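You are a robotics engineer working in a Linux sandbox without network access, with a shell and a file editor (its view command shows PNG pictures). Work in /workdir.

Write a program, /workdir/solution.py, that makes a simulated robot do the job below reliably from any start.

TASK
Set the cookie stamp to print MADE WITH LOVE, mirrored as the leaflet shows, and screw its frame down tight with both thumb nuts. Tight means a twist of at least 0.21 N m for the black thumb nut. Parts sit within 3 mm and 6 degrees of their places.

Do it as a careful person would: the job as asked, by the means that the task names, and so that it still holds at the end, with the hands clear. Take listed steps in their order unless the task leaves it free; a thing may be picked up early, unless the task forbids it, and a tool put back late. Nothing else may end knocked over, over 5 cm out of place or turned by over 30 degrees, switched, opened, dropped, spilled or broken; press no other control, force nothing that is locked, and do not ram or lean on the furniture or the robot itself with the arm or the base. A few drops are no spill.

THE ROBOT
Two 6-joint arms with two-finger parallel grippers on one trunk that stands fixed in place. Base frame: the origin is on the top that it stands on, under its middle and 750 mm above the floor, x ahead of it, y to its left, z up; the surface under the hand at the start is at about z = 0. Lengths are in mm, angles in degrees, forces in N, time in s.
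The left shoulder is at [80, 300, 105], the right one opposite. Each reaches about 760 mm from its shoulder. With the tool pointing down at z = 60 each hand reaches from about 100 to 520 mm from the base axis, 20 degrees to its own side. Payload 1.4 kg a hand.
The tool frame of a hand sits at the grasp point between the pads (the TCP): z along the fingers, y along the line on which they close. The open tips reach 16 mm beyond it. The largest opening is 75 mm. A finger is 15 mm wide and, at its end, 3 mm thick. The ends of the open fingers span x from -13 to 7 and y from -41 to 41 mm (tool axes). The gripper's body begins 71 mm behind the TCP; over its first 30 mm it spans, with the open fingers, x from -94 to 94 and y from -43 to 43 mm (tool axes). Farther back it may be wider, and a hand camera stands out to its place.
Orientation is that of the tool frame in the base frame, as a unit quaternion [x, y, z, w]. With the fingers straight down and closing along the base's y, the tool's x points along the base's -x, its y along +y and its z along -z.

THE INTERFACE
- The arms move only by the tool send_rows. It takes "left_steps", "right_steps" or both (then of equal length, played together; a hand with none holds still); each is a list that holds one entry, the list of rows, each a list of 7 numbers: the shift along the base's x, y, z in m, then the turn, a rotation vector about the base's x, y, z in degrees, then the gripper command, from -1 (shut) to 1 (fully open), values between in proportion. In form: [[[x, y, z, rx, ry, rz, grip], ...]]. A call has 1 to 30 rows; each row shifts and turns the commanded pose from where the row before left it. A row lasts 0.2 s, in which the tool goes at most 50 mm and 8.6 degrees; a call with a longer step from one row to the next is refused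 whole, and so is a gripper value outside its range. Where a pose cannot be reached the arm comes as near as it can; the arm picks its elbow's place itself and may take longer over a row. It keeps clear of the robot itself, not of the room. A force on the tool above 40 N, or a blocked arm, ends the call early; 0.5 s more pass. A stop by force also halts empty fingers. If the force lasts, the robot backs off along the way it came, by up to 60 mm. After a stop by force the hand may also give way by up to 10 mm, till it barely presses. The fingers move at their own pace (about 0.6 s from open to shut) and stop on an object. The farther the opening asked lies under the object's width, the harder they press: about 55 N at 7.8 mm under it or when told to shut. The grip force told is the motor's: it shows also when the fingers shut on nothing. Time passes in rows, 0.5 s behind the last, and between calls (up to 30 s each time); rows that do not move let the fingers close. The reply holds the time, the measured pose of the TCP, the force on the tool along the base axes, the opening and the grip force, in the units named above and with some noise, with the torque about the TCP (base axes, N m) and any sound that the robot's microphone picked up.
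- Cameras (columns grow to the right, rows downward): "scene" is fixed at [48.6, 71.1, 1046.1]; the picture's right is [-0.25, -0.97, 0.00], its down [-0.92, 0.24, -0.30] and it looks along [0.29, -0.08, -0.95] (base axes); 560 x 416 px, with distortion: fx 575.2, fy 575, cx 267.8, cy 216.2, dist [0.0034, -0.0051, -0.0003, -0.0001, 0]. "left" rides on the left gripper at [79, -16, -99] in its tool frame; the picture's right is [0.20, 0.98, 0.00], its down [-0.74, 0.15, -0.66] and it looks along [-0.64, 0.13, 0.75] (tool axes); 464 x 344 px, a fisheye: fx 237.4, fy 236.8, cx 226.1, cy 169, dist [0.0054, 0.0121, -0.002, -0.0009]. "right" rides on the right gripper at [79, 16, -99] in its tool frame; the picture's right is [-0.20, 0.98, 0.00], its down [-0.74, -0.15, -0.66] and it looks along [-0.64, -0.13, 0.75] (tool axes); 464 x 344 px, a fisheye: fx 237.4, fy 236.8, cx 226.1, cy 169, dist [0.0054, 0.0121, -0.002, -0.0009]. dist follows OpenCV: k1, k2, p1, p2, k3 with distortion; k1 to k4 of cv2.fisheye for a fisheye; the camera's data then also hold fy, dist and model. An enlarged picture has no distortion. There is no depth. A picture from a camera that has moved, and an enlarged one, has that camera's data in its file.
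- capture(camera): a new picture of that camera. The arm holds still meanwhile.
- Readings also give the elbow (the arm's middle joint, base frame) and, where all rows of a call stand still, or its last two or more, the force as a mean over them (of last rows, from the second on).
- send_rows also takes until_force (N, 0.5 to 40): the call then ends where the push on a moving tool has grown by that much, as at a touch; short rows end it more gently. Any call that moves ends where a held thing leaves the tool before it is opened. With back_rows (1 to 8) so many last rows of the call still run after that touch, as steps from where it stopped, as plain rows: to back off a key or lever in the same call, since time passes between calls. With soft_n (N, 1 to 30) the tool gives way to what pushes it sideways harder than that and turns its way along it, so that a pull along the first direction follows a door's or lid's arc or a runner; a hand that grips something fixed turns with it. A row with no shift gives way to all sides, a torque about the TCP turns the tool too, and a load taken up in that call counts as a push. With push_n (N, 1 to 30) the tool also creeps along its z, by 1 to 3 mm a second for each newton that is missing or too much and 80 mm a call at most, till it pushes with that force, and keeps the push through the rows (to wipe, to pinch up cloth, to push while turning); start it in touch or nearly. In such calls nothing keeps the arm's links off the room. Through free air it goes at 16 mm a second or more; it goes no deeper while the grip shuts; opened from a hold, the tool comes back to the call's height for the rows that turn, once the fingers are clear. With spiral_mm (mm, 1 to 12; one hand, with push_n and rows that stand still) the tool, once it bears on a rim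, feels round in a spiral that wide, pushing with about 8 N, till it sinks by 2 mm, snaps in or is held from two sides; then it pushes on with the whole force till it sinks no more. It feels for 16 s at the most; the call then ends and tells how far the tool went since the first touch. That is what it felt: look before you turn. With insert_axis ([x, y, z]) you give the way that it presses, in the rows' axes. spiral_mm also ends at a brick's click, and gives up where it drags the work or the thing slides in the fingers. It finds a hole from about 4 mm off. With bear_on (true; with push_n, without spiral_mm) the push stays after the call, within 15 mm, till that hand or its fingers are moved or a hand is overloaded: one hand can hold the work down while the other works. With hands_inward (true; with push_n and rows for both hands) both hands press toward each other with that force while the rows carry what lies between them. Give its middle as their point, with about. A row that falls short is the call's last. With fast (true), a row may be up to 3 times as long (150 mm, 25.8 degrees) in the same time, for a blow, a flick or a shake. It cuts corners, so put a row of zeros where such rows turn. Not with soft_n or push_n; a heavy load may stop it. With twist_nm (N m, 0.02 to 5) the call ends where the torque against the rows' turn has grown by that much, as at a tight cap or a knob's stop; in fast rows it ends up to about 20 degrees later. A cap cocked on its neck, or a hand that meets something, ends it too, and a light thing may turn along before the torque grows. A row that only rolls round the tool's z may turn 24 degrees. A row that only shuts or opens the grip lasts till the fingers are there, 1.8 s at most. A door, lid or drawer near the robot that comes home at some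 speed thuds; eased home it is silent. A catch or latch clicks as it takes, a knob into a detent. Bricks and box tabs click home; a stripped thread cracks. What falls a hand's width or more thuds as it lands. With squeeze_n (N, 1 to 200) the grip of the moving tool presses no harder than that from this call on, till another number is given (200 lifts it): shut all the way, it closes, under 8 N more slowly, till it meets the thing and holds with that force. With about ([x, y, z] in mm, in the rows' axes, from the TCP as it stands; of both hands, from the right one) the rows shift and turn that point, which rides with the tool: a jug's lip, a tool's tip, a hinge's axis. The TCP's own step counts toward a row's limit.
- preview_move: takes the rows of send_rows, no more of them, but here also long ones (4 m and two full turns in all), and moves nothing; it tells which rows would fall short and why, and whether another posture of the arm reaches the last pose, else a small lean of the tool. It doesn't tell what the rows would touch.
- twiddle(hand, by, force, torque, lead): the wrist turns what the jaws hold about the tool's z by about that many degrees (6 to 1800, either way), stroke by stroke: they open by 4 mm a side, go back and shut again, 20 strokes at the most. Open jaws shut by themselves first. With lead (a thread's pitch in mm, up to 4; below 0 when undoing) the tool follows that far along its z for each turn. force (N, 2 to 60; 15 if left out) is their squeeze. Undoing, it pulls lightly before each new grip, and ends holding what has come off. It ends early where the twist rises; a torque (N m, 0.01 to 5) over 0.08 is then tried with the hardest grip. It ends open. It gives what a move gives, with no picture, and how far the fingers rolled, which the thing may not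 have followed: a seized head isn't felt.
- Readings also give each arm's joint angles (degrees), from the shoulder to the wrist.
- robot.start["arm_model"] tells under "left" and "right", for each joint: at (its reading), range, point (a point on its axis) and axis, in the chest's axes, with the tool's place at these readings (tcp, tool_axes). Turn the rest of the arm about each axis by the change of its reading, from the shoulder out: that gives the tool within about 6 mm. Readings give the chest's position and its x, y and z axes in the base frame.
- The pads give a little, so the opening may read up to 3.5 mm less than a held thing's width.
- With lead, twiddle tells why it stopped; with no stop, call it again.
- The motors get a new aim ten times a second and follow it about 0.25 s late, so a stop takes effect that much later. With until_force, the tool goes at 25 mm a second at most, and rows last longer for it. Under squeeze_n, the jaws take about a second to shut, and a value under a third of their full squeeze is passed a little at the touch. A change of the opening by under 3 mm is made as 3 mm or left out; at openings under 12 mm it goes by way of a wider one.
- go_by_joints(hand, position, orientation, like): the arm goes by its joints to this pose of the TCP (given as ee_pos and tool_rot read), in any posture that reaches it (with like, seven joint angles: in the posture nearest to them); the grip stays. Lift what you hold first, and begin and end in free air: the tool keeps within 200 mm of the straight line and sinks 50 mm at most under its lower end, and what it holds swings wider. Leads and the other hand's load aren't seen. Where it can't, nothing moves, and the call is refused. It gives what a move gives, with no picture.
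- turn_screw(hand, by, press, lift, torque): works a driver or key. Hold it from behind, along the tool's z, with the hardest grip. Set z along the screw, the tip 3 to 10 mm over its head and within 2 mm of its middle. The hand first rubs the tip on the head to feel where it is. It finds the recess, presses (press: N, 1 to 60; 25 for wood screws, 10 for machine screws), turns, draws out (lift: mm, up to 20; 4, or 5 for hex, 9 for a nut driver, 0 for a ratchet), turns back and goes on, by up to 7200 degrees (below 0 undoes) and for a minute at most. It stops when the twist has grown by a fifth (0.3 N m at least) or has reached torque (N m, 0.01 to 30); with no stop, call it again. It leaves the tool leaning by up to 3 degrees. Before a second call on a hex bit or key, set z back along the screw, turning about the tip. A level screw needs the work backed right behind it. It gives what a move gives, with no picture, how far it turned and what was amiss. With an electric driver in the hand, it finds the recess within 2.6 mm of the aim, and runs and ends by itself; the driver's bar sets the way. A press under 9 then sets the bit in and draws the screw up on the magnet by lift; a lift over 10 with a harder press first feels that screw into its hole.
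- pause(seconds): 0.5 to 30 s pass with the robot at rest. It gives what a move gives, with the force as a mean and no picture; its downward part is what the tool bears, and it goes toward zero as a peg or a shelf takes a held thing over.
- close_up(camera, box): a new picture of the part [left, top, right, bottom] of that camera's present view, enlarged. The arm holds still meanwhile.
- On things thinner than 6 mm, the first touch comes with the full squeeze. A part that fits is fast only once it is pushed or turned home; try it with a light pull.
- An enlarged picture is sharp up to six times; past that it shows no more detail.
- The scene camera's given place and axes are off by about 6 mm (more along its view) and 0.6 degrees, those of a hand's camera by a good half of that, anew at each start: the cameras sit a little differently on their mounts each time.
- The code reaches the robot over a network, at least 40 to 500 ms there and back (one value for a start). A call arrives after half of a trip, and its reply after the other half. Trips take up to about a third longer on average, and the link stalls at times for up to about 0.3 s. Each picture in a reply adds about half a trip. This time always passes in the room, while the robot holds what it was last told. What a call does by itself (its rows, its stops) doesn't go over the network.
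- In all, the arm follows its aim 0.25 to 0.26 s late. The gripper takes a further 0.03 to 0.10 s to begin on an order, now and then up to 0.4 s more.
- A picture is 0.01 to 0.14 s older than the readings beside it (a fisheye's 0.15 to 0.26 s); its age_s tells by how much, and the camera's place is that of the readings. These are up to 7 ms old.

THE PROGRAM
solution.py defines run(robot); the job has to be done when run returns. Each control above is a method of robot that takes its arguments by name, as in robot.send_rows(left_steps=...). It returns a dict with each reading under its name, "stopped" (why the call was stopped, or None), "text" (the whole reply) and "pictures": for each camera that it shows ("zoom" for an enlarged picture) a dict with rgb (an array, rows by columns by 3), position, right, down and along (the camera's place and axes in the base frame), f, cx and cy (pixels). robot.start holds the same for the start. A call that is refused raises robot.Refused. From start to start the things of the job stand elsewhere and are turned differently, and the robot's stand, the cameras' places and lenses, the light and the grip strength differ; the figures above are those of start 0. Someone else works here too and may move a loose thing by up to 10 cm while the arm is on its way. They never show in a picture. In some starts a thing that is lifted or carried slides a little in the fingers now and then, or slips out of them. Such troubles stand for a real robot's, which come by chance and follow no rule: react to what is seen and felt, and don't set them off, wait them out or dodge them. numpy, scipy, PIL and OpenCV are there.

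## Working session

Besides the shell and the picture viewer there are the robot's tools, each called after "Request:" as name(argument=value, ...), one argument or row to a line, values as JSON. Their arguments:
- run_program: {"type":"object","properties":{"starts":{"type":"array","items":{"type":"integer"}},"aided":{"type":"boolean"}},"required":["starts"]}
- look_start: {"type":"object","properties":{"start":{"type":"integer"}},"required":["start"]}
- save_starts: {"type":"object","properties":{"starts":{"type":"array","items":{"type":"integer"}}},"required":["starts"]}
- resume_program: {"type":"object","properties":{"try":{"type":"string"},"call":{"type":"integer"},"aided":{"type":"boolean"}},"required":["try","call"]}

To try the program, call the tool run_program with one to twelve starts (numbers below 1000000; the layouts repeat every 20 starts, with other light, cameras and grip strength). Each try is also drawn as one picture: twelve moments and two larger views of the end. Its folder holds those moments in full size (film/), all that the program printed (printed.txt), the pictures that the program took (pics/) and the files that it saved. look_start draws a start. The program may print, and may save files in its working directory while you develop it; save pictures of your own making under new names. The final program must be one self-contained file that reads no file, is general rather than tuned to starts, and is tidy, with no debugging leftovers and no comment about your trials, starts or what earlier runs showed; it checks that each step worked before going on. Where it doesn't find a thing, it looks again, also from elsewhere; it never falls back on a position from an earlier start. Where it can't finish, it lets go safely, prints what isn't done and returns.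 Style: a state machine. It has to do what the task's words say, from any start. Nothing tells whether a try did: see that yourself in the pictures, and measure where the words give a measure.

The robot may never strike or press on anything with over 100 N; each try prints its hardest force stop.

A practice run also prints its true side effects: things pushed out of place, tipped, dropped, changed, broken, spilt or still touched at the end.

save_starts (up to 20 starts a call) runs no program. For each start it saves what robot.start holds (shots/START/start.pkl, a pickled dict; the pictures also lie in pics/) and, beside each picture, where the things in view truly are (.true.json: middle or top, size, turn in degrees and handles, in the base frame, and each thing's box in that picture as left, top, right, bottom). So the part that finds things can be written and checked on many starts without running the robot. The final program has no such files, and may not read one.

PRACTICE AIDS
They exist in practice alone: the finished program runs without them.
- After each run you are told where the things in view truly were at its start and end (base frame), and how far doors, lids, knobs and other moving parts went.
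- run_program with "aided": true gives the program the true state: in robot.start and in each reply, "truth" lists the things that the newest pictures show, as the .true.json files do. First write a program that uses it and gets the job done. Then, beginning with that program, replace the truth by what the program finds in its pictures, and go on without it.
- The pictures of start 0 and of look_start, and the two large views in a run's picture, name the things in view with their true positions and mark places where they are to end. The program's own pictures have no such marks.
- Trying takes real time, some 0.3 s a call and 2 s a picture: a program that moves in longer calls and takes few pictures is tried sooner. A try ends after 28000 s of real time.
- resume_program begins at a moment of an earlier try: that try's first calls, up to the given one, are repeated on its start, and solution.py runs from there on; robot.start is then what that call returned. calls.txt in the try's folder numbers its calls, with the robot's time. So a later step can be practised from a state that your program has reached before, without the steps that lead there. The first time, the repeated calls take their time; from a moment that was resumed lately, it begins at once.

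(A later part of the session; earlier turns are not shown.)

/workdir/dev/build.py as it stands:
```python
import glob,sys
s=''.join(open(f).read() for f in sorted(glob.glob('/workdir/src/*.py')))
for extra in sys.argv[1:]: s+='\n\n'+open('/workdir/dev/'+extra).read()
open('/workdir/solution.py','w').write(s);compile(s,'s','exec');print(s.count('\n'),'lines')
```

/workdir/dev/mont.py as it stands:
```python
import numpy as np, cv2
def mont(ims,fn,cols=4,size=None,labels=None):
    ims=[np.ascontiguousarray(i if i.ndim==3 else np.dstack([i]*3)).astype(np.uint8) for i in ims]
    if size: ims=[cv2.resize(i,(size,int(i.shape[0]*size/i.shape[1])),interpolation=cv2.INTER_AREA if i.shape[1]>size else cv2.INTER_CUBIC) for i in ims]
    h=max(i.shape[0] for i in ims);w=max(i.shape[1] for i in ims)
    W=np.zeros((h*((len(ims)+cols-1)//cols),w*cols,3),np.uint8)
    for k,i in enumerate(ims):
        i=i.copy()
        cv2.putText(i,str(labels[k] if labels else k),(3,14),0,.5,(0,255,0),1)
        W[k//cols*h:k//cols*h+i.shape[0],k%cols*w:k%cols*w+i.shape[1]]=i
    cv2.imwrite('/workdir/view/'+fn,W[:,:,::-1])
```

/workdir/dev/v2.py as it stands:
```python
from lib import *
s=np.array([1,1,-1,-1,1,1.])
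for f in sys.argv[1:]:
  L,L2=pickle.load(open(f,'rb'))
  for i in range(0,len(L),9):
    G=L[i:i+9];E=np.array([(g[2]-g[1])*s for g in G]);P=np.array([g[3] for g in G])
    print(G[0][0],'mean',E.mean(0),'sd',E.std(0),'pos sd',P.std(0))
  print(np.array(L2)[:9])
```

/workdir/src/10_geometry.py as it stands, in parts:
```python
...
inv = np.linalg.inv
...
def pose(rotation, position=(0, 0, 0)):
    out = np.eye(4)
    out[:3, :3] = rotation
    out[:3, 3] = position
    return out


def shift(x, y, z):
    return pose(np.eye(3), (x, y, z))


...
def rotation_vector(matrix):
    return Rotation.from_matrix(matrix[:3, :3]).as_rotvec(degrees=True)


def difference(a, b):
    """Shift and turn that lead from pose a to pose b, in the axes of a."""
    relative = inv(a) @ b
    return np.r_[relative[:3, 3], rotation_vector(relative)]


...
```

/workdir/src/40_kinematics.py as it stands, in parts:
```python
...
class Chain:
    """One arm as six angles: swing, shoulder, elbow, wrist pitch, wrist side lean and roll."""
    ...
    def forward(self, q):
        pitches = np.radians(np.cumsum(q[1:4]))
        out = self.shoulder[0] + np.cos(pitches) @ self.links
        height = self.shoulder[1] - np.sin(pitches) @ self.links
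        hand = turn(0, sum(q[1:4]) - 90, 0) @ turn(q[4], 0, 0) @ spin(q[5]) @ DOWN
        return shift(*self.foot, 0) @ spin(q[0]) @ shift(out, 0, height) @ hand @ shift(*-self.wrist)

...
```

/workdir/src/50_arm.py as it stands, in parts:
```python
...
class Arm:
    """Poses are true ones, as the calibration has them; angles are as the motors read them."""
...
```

Request:
run_program(
  starts=[0,7],
  aided=true,
)

```text
start 0: the program crashed; ended at 120 s after 48 calls; force stops 0; side effects: none; picture: runs/010_start0/film.png
truly, at the start (base frame, mm): cookie stamp block middle [303.0, -115.0, 22.0], turned -80.0 degrees; letter m tile middle [292.0, 234.0, 16.0], turned 45.0 degrees; letter a tile middle [402.0, 35.0, 12.0], turned -114.0 degrees; letter d tile middle [380.0, 302.0, 16.0], turned 39.0 degrees; letter e tile middle [243.0, 278.0, 12.0], turned -104.0 degrees; letter m tile middle [356.0, 181.0, 16.0], turned 70.0 degrees; letter i tile middle [471.0, 60.0, 8.0], turned -96.0 degrees; letter t tile middle [280.0, 291.0, 16.0], turned -119.0 degrees; letter h tile middle [243.0, 154.0, 12.0], turned 169.0 degrees; letter l tile middle [410.0, 165.0, 16.0], turned -123.0 degrees; letter o tile middle [271.0, 190.0, 16.0], turned 89.0 degrees; letter v tile middle [339.0, 137.0, 16.0], turned 129.0 degrees; letter e tile middle [447.0, 263.0, 12.0], turned -88.0 degrees; fluted stamp frame middle [382.0, -365.0, 21.0], turned -90.0 degrees; black thumb nut middle [273.0, -378.0, 18.0], turned 142.0 degrees; black thumb nut middle [265.0, -436.0, 18.0], turned -105.0 degrees
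truly, at the end (base frame, mm): cookie stamp block middle [303.0, -115.0, 22.0], turned -80.0 degrees; letter m tile middle [292.0, 234.0, 16.0], turned 45.0 degrees; letter a tile middle [402.0, 35.0, 12.0], turned -114.0 degrees; letter d tile middle [380.0, 302.0, 16.0], turned 39.0 degrees; letter e tile middle [243.0, 278.0, 12.0], turned -104.0 degrees; letter m tile middle [356.0, 181.0, 16.0], turned 70.0 degrees; letter i tile middle [471.0, 60.0, 8.0], turned -96.0 degrees; letter t tile middle [280.0, 291.0, 16.0], turned -119.0 degrees; letter h tile middle [243.0, 154.0, 12.0], turned 169.0 degrees; letter l tile middle [410.0, 165.0, 16.0], turned -123.0 degrees; letter o tile middle [271.0, 190.0, 16.0], turned 89.0 degrees; letter v tile middle [339.0, 137.0, 16.0], turned 129.0 degrees; letter e tile middle [447.0, 263.0, 12.0], turned -88.0 degrees; fluted stamp frame middle [382.0, -365.0, 21.0], turned -90.0 degrees; letter k tile middle [345.0, 283.0, 16.0], turned 90.0 degrees; letter y tile middle [395.0, 234.0, 16.0], turned -90.0 degrees
Traceback (most recent call last):
  File "solution.py", line 802, in run
    r=go([b,b]+list(np.linspace(q-s*A+s*D,q+s*D,n+1))+[q+s*D]*h+[q+.1*s*D])
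  File "solution.py", line 796, in go
    return a.call('send_rows',right_steps=[rows])
           ~~~~~~^^^^^^^^^^^^^^^^^^^^^^^^^^^^^^^^
  File "solution.py", line 595, in call
    self.reply = reply = getattr(self.robot, control)(**arguments)
                         ~~~~~~~~~~~~~~~~~~~~~~~~~~~~^^^^^^^^^^^^^
Refused: row 1 steps farther than a row can; nothing moved

start 7: the program crashed; ended at 133 s after 48 calls; force stops 0; side effects: none; picture: runs/010_start7/film.png
truly, at the start (base frame, mm): cookie stamp block middle [306.0, -100.0, 22.0], turned -149.0 degrees; letter m tile middle [497.0, 142.0, 12.0], turned -58.0 degrees; letter a tile middle [416.0, 134.0, 16.0], turned 154.0 degrees; letter d tile middle [337.0, 27.0, 12.0], turned 130.0 degrees; letter e tile middle [292.0, 291.0, 12.0], turned -119.0 degrees; letter m tile middle [408.0, 334.0, 12.0], turned -158.0 degrees; letter i tile middle [361.0, 152.0, 16.0], turned 167.0 degrees; letter t tile middle [431.0, 267.0, 16.0], turned -103.0 degrees; letter h tile middle [431.0, 176.0, 16.0], turned 139.0 degrees; letter l tile middle [393.0, 67.0, 16.0], turned 27.0 degrees; letter o tile middle [382.0, 205.0, 16.0], turned 27.0 degrees; letter v tile middle [504.0, 79.0, 12.0], turned 161.0 degrees; letter e tile middle [322.0, 115.0, 16.0], turned -2.0 degrees; fluted stamp frame middle [414.0, -357.0, 21.0], turned -94.0 degrees; black thumb nut middle [304.0, -259.0, 18.0], turned -166.0 degrees; black thumb nut middle [294.0, -366.0, 18.0], turned -118.0 degrees
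truly, at the end (base frame, mm): cookie stamp block middle [306.0, -100.0, 22.0], turned -149.0 degrees; letter m tile middle [497.0, 142.0, 12.0], turned -58.0 degrees; letter a tile middle [416.0, 134.0, 16.0], turned 154.0 degrees; letter d tile middle [337.0, 27.0, 12.0], turned 130.0 degrees; letter e tile middle [292.0, 291.0, 12.0], turned -119.0 degrees; letter m tile middle [408.0, 334.0, 12.0], turned -158.0 degrees; letter i tile middle [361.0, 152.0, 16.0], turned 167.0 degrees; letter t tile middle [431.0, 267.0, 16.0], turned -103.0 degrees; letter h tile middle [431.0, 176.0, 16.0], turned 139.0 degrees; letter l tile middle [393.0, 67.0, 16.0], turned 27.0 degrees; letter o tile middle [382.0, 205.0, 16.0], turned 27.0 degrees; letter v tile middle [504.0, 79.0, 12.0], turned 161.0 degrees; letter e tile middle [322.0, 115.0, 16.0], turned -2.0 degrees; fluted stamp frame middle [414.0, -357.0, 21.0], turned -94.0 degrees; black thumb nut middle [304.0, -259.0, 18.0], turned -166.0 degrees; letter k tile middle [395.0, 283.0, 16.0], turned 90.0 degrees
Traceback (most recent call last):
  File "solution.py", line 802, in run
    r=go([b,b]+list(np.linspace(q-s*A+s*D,q+s*D,n+1))+[q+s*D]*h+[q+.1*s*D])
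  File "solution.py", line 796, in go
    return a.call('send_rows',right_steps=[rows])
           ~~~~~~^^^^^^^^^^^^^^^^^^^^^^^^^^^^^^^^
  File "solution.py", line 595, in call
    self.reply = reply = getattr(self.robot, control)(**arguments)
                         ~~~~~~~~~~~~~~~~~~~~~~~~~~~~^^^^^^^^^^^^^
Refused: row 1 steps farther than a row can; nothing moved
```

```bash
cd /workdir/dev && python v2.py ../runs/010_start*/x2.pkl | tr -s ' '
```

```text
Traceback (most recent call last):
  File "/workdir/dev/v2.py", line 4, in <module>
    L,L2=pickle.load(open(f,'rb'))
                     ~~~~^^^^^^^^
FileNotFoundError: [Errno 2] No such file or directory: '../runs/010_start*/x2.pkl'
```

```bash
cd /workdir && sed -i 's/r=go(\[b,b\]+list(np.linspace(q-s\*A+s\*D,q+s\*D,n+1))/r=go([(aim+b)\/2,b,b,q-s*A]+list(np.linspace(q-s*A+s*D,q+s*D,n+1))/' dev/x2.py && python dev/build.py x2.py
```

```text
810 lines
```

Request:
run_program(
  starts=[7],
  aided=true,
)

```text
start 7: the program ran to its end; ended at 318 s after 100 calls; force stops 0; side effects: none; picture: runs/011_start7/film.png
truly, at the start (base frame, mm): cookie stamp block middle [306.0, -100.0, 22.0], turned -149.0 degrees; letter m tile middle [497.0, 142.0, 12.0], turned -58.0 degrees; letter a tile middle [416.0, 134.0, 16.0], turned 154.0 degrees; letter d tile middle [337.0, 27.0, 12.0], turned 130.0 degrees; letter e tile middle [292.0, 291.0, 12.0], turned -119.0 degrees; letter m tile middle [408.0, 334.0, 12.0], turned -158.0 degrees; letter i tile middle [361.0, 152.0, 16.0], turned 167.0 degrees; letter t tile middle [431.0, 267.0, 16.0], turned -103.0 degrees; letter h tile middle [431.0, 176.0, 16.0], turned 139.0 degrees; letter l tile middle [393.0, 67.0, 16.0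], turned 27.0 degrees; letter o tile middle [382.0, 205.0, 16.0], turned 27.0 degrees; letter v tile middle [504.0, 79.0, 12.0], turned 161.0 degrees; letter e tile middle [322.0, 115.0, 16.0], turned -2.0 degrees; fluted stamp frame middle [414.0, -357.0, 21.0], turned -94.0 degrees; black thumb nut middle [304.0, -259.0, 18.0], turned -166.0 degrees; black thumb nut middle [294.0, -366.0, 18.0], turned -118.0 degrees
truly, at the end (base frame, mm): cookie stamp block middle [306.0, -100.0, 22.0], turned -149.0 degrees; letter m tile middle [497.0, 142.0, 12.0], turned -58.0 degrees; letter a tile middle [416.0, 134.0, 16.0], turned 154.0 degrees; letter d tile middle [337.0, 27.0, 12.0], turned 130.0 degrees; letter e tile middle [292.0, 291.0, 12.0], turned -119.0 degrees; letter m tile middle [408.0, 334.0, 12.0], turned -158.0 degrees; letter i tile middle [361.0, 152.0, 16.0], turned 167.0 degrees; letter t tile middle [431.0, 267.0, 16.0], turned -103.0 degrees; letter h tile middle [431.0, 176.0, 16.0], turned 139.0 degrees; letter l tile middle [393.0, 67.0, 16.0], turned 27.0 degrees; letter o tile middle [382.0, 205.0, 16.0], turned 27.0 degrees; letter v tile middle [504.0, 79.0, 12.0], turned 161.0 degrees; letter e tile middle [322.0, 115.0, 16.0], turned -2.0 degrees; fluted stamp frame middle [414.0, -357.0, 21.0], turned -94.0 degrees; black thumb nut middle [304.0, -259.0, 18.0], turned -166.0 degrees; letter k tile middle [395.0, 283.0, 16.0], turned 90.0 degrees
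```

```bash
cd /workdir/dev && python v2.py ../runs/011_start*/x2.pkl | tr -s ' '
```

```text
(0.8, 2, 2) mean [-0.02 -0.13 -0.57 0.6 -0.26 0.13] sd [0.06 0.1 0.16 0.12 0.1 0.07] pos sd [0.39 0.27 0.33]
(0.8, 5, 2) mean [-0.25 -0.21 -0.71 0.79 -0.25 0.3 ] sd [0.1 0.12 0.15 0.19 0.15 0.1 ] pos sd [0.55 0.55 0.31]
(1.5, 1, 2) mean [-0.35 -0.14 -0.81 0.7 -0.33 0.5 ] sd [0.15 0.1 0.24 0.17 0.07 0.19] pos sd [0.78 0.83 0.69]
(1.5, 3, 2) mean [-0.4 -0.23 -0.8 0.8 -0.34 0.53] sd [0.09 0.14 0.17 0.12 0.05 0.09] pos sd [0.56 0.48 0.62]
(1.5, 8, 2) mean [-0.51 -0.32 -1.27 1.29 -0.45 0.52] sd [0.06 0.1 0.32 0.28 0.09 0.11] pos sd [0.35 0.5 0.87]
(3, 3, 2) mean [-0.51 -0.36 -1.57 1.54 -0.54 0.49] sd [0.11 0.2 0.3 0.29 0.09 0.12] pos sd [0.35 0.77 0.77]
(3, 8, 2) mean [-0.57 -0.34 -1.27 1.25 -0.72 0.52] sd [0.09 0.09 0.23 0.25 0.11 0.09] pos sd [0.29 0.38 0.88]
(1.5, 3, 0) mean [-0.74 -0.4 -1.19 0.71 -0.96 0.33] sd [0.11 0.14 0.09 0.11 0.1 0.08] pos sd [0.47 0.29 0.61]
(1.5, 3, 4) mean [-0.79 -0.27 -0.97 0.99 -0.65 0.75] sd [0.1 0.19 0.25 0.13 0.07 0.14] pos sd [0.67 0.65 0.24]
[[-0.01 1.63 -0.2 0.18 -0.05 -0.1 ]
 [ 0. 0. 0.04 -0.04 0. 0. ]
 [ 0.05 -1.85 0.2 -0.19 0.04 0.12]
 [ 0.04 1.77 -0.26 0.21 -0.05 -0.05]
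 [ 0.06 0.1 -0.03 0.05 -0.11 -0.06]
 [-0.1 -1.4 0.2 -0.18 0.17 0.11]
 [ 0.11 1.79 -0.18 0.12 -0.16 -0.02]
 [ 0.02 0.04 -0.06 0.01 0. -0.02]
 [-0.06 -1.77 0.2 -0.16 0.16 -0.03]]
```

```bash
cd /workdir/dev && sed -n 5,6p ../runs/011_start7/calls.txt | cut -c1-600; cat > v3.py <<'E'
from lib import *
L,_=pickle.load(open('../runs/011_start7/x2.pkl','rb'));c=Chain(pickle.load(open('../shots/7/start.pkl','rb')),'right')
s=np.array([1,1,-1,-1,1,1.]);D=Arm.STICTION
obs=np.array([difference(shift(*c.forward(g[1])[:3,3]),shift(*c.forward(g[2])[:3,3])@pose((c.forward(g[2])@inv(c.forward(g[1])))[:3,:3])) for g in L])
print(obs.reshape(9,9,6).mean(1));print(obs[:18].T)
for dp,dr in((1,1),(1,2),(2,2)):
    aim=L[0][1].copy();acc=np.zeros(6);out=[]
    for (A,n,h),q,_,_ in L:
        b=q-s*(A+D)
        for x in [(aim+b)/2,b,b,q-s*A]+list(np.linspace(q-s*A+s*D,q+s*D,n+1))+[q+s*D]*h+[q+.1*s*D]:
            P,Q=c.forward(aim),c.forward(x);aim=x;r=np.r_[Q[:3,3]-P[:3,3],rotation_vector(Q@inv(P))]
            acc+=np.r_[r[:3].round(dp),r[3:].round(dr)]-r
        out.append(acc.copy())
    print(dp,dr);print(np.array(out).reshape(9,9,6).mean(1)[[2,5,8]])
E
python v3.py
```

```text
5 15.6 s send_rows
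6 18.4 s send_rows
[[ 0.5  -0.81 -1.8  -0.13 -0.27  0.12]
 [ 1.37 -1.83 -2.03 -0.05 -0.38  0.05]
 [ 1.2  -3.04 -2.62 -0.25 -0.21  0.15]
 [ 1.75 -3.03 -2.22 -0.16 -0.38  0.14]
 [ 2.13 -3.84 -3.83 -0.2  -0.53  0.01]
 [ 1.98 -4.28 -4.85 -0.28 -0.57 -0.02]
 [ 2.56 -4.91 -3.57 -0.43 -0.66 -0.05]
 [ 1.63 -7.25 -2.54 -0.85 -0.45 -0.41]
 [ 3.37 -5.75 -2.69 -0.39 -0.59 -0.04]]
[[ 0.5   0.11  0.39  0.63 -0.28  0.41  0.72  1.08  0.93  0.39  1.24  1.29  1.17  0.94  1.57  1.83  1.38  2.51]
 [-0.9  -0.77 -0.48 -0.7  -1.14 -1.32 -0.9  -0.57 -0.5  -1.8  -0.97 -2.11 -1.3  -2.19 -1.57 -1.93 -3.01 -1.61]
 [-1.49 -1.97 -1.71 -2.07 -2.27 -1.89 -1.39 -2.16 -1.28 -2.   -2.05 -1.82 -2.05 -1.74 -2.19 -1.56 -2.71 -2.13]
 [-0.34 -0.03 -0.02 -0.24 -0.29 -0.06  0.04 -0.16 -0.1  -0.08  0.08 -0.01 -0.17  0.03 -0.3   0.03 -0.09  0.03]
 [-0.16 -0.23 -0.29 -0.26 -0.29 -0.2  -0.34 -0.37 -0.27 -0.17 -0.23 -0.23 -0.2  -0.38 -0.6  -0.58 -0.27 -0.78]
 [ 0.18  0.05  0.24  0.14  0.09  0.1   0.13  0.08  0.04  0.04  0.01 -0.08  0.12  0.06  0.1   0.14  0.08  0.03]]
1 1
[[ 1.13 -1.74 -0.07  0.44  4.52  0.23]
 [ 2.13 -3.36 -2.75  4.07  4.13  4.02]
 [ 2.96 -4.82 -0.93  2.72  6.47  1.67]]
1 2
[[ 1.13 -1.74 -0.07 -0.09 -0.16  0.06]
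 [ 2.13 -3.36 -2.75 -0.16 -0.42 -0.07]
 [ 2.96 -4.82 -0.93 -0.36 -0.33 -0.12]]
2 2
[[-0.02 -0.02 -0.07 -0.09 -0.16  0.06]
 [ 0.01 -0.05 -0.08 -0.16 -0.42 -0.07]
 [ 0.07 -0.09 -0.04 -0.36 -0.33 -0.12]]
```

```bash
cd /workdir && ls && wc -l src/*.py dev/*.py
```

```text
data
dev
pics
runs
shots
solution.py
src
start0
view
   13 src/00_head.py
   78 src/10_geometry.py
   95 src/20_shapes.py
  230 src/30_vision.py
   59 src/40_kinematics.py
   45 src/45_room.py
  212 src/50_arm.py
   50 src/60_calibration.py
   43 dev/blockgeo.py
   41 dev/blockpnp.py
    4 dev/build.py
   23 dev/errfit.py
   41 dev/errfit2.py
   43 dev/exp.py
   37 dev/kin.py
   44 dev/lib.py
   11 dev/mont.py
   13 dev/t_block.py
   29 dev/t_fing.py
   38 dev/t_frame.py
   28 dev/t_nut.py
   22 dev/t_reach.py
    7 dev/v1.py
    8 dev/v2.py
   14 dev/v3.py
   54 dev/x1.py
   26 dev/x2.py
 1308 total
```

```bash
cd /workdir && cat src/00_head.py src/10_geometry.py src/20_shapes.py
```

```text
"""Sets the cookie stamp to print MADE WITH LOVE and screws its frame down."""

import math
from collections import Counter
from dataclasses import dataclass, field
from functools import cache

import cv2
import numpy as np
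from scipy.optimize import least_squares
from scipy.spatial import ConvexHull
from scipy.spatial.transform import Rotation

# ----------------------------------------------------------------------------------------------
# Poses: 4 x 4 matrices, lengths in mm, angles in degrees
# ----------------------------------------------------------------------------------------------

inv = np.linalg.inv
norm = np.linalg.norm


def pose(rotation, position=(0, 0, 0)):
    out = np.eye(4)
    out[:3, :3] = rotation
    out[:3, 3] = position
    return out


def shift(x, y, z):
    return pose(np.eye(3), (x, y, z))


def turn(rx, ry, rz):
    """The pose that turns by a rotation vector."""
    return pose(cv2.Rodrigues(np.radians(np.array([rx, ry, rz], float)))[0])


def spin(angle):
    return turn(0, 0, angle)


def displacement(six):
    return shift(*six[:3]) @ turn(*six[3:])


def rotation_vector(matrix):
    return Rotation.from_matrix(matrix[:3, :3]).as_rotvec(degrees=True)


def difference(a, b):
    """Shift and turn that lead from pose a to pose b, in the axes of a."""
    relative = inv(a) @ b
    return np.r_[relative[:3, 3], rotation_vector(relative)]


def apply(matrix, points):
    return np.asarray(points, float) @ matrix[:3, :3].T + matrix[:3, 3]


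def wrap(angle, period=360.0):
    return (angle + period / 2) % period - period / 2


def bearing(vector):
    return math.degrees(math.atan2(vector[1], vector[0]))


def heading(angle):
    return np.array([math.cos(math.radians(angle)), math.sin(math.radians(angle)), 0.0])


def yaw_of(matrix):
    return bearing(matrix[:3, 0])


def lean_of(matrix):
    """Angle between the pose's z and the vertical."""
    return math.degrees(math.acos(np.clip(matrix[2, 2], -1, 1)))


def levelled(matrix):
    return shift(*matrix[:3, 3]) @ spin(yaw_of(matrix))


def apart(a, b):
    """Level distance between two poses."""
    return norm(a[:2, 3] - b[:2, 3])


DOWN = turn(0, 180, 0)  # the tool pointing down, its camera toward -x

# ----------------------------------------------------------------------------------------------
# The parts, each as convex pieces with a label. "edges" names the borders between labels that
# show in a picture, with the tint that falls from the inside to the outside (None: any change).
# ----------------------------------------------------------------------------------------------

PINK, WOOD, DARK = (1, -2, 1), (0.5, 0.7, -1.2), (-0.5, -0.4, 0)
NOT_PINK, NOT_WOOD = (-1, 2, -1), (-0.5, -0.7, 1.2)


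def rectangle(half_x, half_y, x=0.0, y=0.0):
    return np.array([[-1, -1], [1, -1], [1, 1], [-1, 1]]) * [half_x, half_y] + [x, y]


def circle(radius, x=0.0, y=0.0, corners=16):
    return np.array([heading(a)[:2] for a in np.arange(corners) * 360 / corners]) * radius + [x, y]


def prism(polygon, *heights):
    return np.vstack([np.c_[polygon, np.full(len(polygon), float(z))] for z in heights])


class Block:
    """Origin in the middle of its top, x along the rows."""

    HEIGHT, POCKET_DEPTH, STUD_HEIGHT, STUD_X = 28.0, 9.0, 16.0, 92.0
    OUTLINE = rectangle(110, 62.5)
    POCKETS = [(21.5 * (column - 1.5), 34.0 * (1 - row)) for row in range(3) for column in range(4)]
    FIGURE = [rectangle(9.5, 9.5, x, y) for x, y in POCKETS] + [OUTLINE]
    edges = {(3, 2): NOT_WOOD, (2, 0): WOOD, (2, 1): None, (4, 2): NOT_WOOD, (1, 0): WOOD}
    spacing = 2.0

    def parts(self, eye):
        return ([(prism(self.OUTLINE, -self.HEIGHT, 0), 1), (prism(self.OUTLINE, 0), 2)]
                + [(prism(pocket, 0), 3) for pocket in self.FIGURE[:-1]]
                + [(self.stud(x), 4) for x in (-self.STUD_X, self.STUD_X)])

    def stud(self, x):
        return np.vstack([prism(circle(3, x), 0, self.STUD_HEIGHT - 1), prism(circle(2, x), self.STUD_HEIGHT)])


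class Fingers:
    """Both fingers in the tool's axes."""

    TIP = 16.0
    # z, back edge, front edge, inner face and outer face (both from half the gap)
    SECTIONS = [(16, -4.5, 7, -0.06, 2.83), (-8, -25.75, 6.7, 0.3, 7.3), (-38, -60, 7, 0, 23), (-60, -94, 7, 0, 27)]
    edges = {(1, 0): DARK}
    spacing = 0.7

    def __init__(self, gap):
        self.pieces = [np.array([[x, side * (gap / 2 + y), z] for z, *sizes in pair
                                 for x in sizes[:2] for y in sizes[2:]], float)
                       for pair in zip(self.SECTIONS, self.SECTIONS[1:]) for side in (-1, 1)]

    def parts(self, eye):
        return [(piece, BLOCKED) for piece in self.pieces[2:]] + [(piece, 1) for piece in self.pieces[:2]]


class Frame:
    """Origin in the middle of its plate's top, x toward an ear."""

    THICKNESS, WALL_HEIGHT, WALL_X, WALL_Y = 2.0, 19.0, 51.3, 54.5
    FIGURE = [rectangle(42.6, 7.57, 0, y) for y in (-34, 0, 34)]
    EARS = [np.array([[50, -31.3], [50, 31.3], [106.1, 13.1], [106.1, -13.1]]) * [side, 1] for side in (-1, 1)]
    edges = {(3, 1): WOOD, (2, 0): NOT_WOOD, (4, 2): WOOD}
    spacing = 1.5

    def walls(self, half):
        for side in (-1, 1):
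            yield prism(rectangle(half, self.WALL_Y + half, side * self.WALL_X, 0), -self.THICKNESS, self.WALL_HEIGHT)
            yield prism(rectangle(self.WALL_X + half, half, 0, side * self.WALL_Y), -self.THICKNESS, self.WALL_HEIGHT)

    def parts(self, eye):
        return ([(prism(ear, 0), 2) for ear in self.EARS] + [(prism(rectangle(self.WALL_X, self.WALL_Y), 0), 1)]
                + [(prism(slot, 0), 3) for slot in self.FIGURE]
                + [(prism(circle(3.4, x), 0), 4) for x in (-Block.STUD_X, Block.STUD_X)]
                + [(wall, BLOCKED) for wall in self.walls(2.5)])


class Nut:
    """Origin in the middle of its top, x toward a lobe."""

    HEIGHT, KNOB, WIDTH = 15.0, 11.6, 24.4
    LOBES = [np.array([[0, 0]] + [heading(lobe + angle)[:2] * radius for angle, radius in
                                  ((-30, 12.04), (-10, 13.52), (-4, 13.9), (4, 13.9), (10, 13.52), (30, 12.04))])
             for lobe in range(0, 360, 60)]
    edges = {(1, 0): DARK, (2, 0): DARK, (2, 1): None, (3, 2): DARK}
    spacing = 0.8

    def parts(self, eye):
        hub = [(prism(circle(9), -self.HEIGHT, -self.KNOB), BLOCKED)]
        knob = [(prism(lobe, -self.KNOB, 0), 1) for lobe in self.LOBES]
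        if eye[2] < 0:
            return knob + hub
        return hub + knob + [(prism(lobe, 0), 2) for lobe in self.LOBES] + [(prism(circle(3.54), 0), 3)]
```

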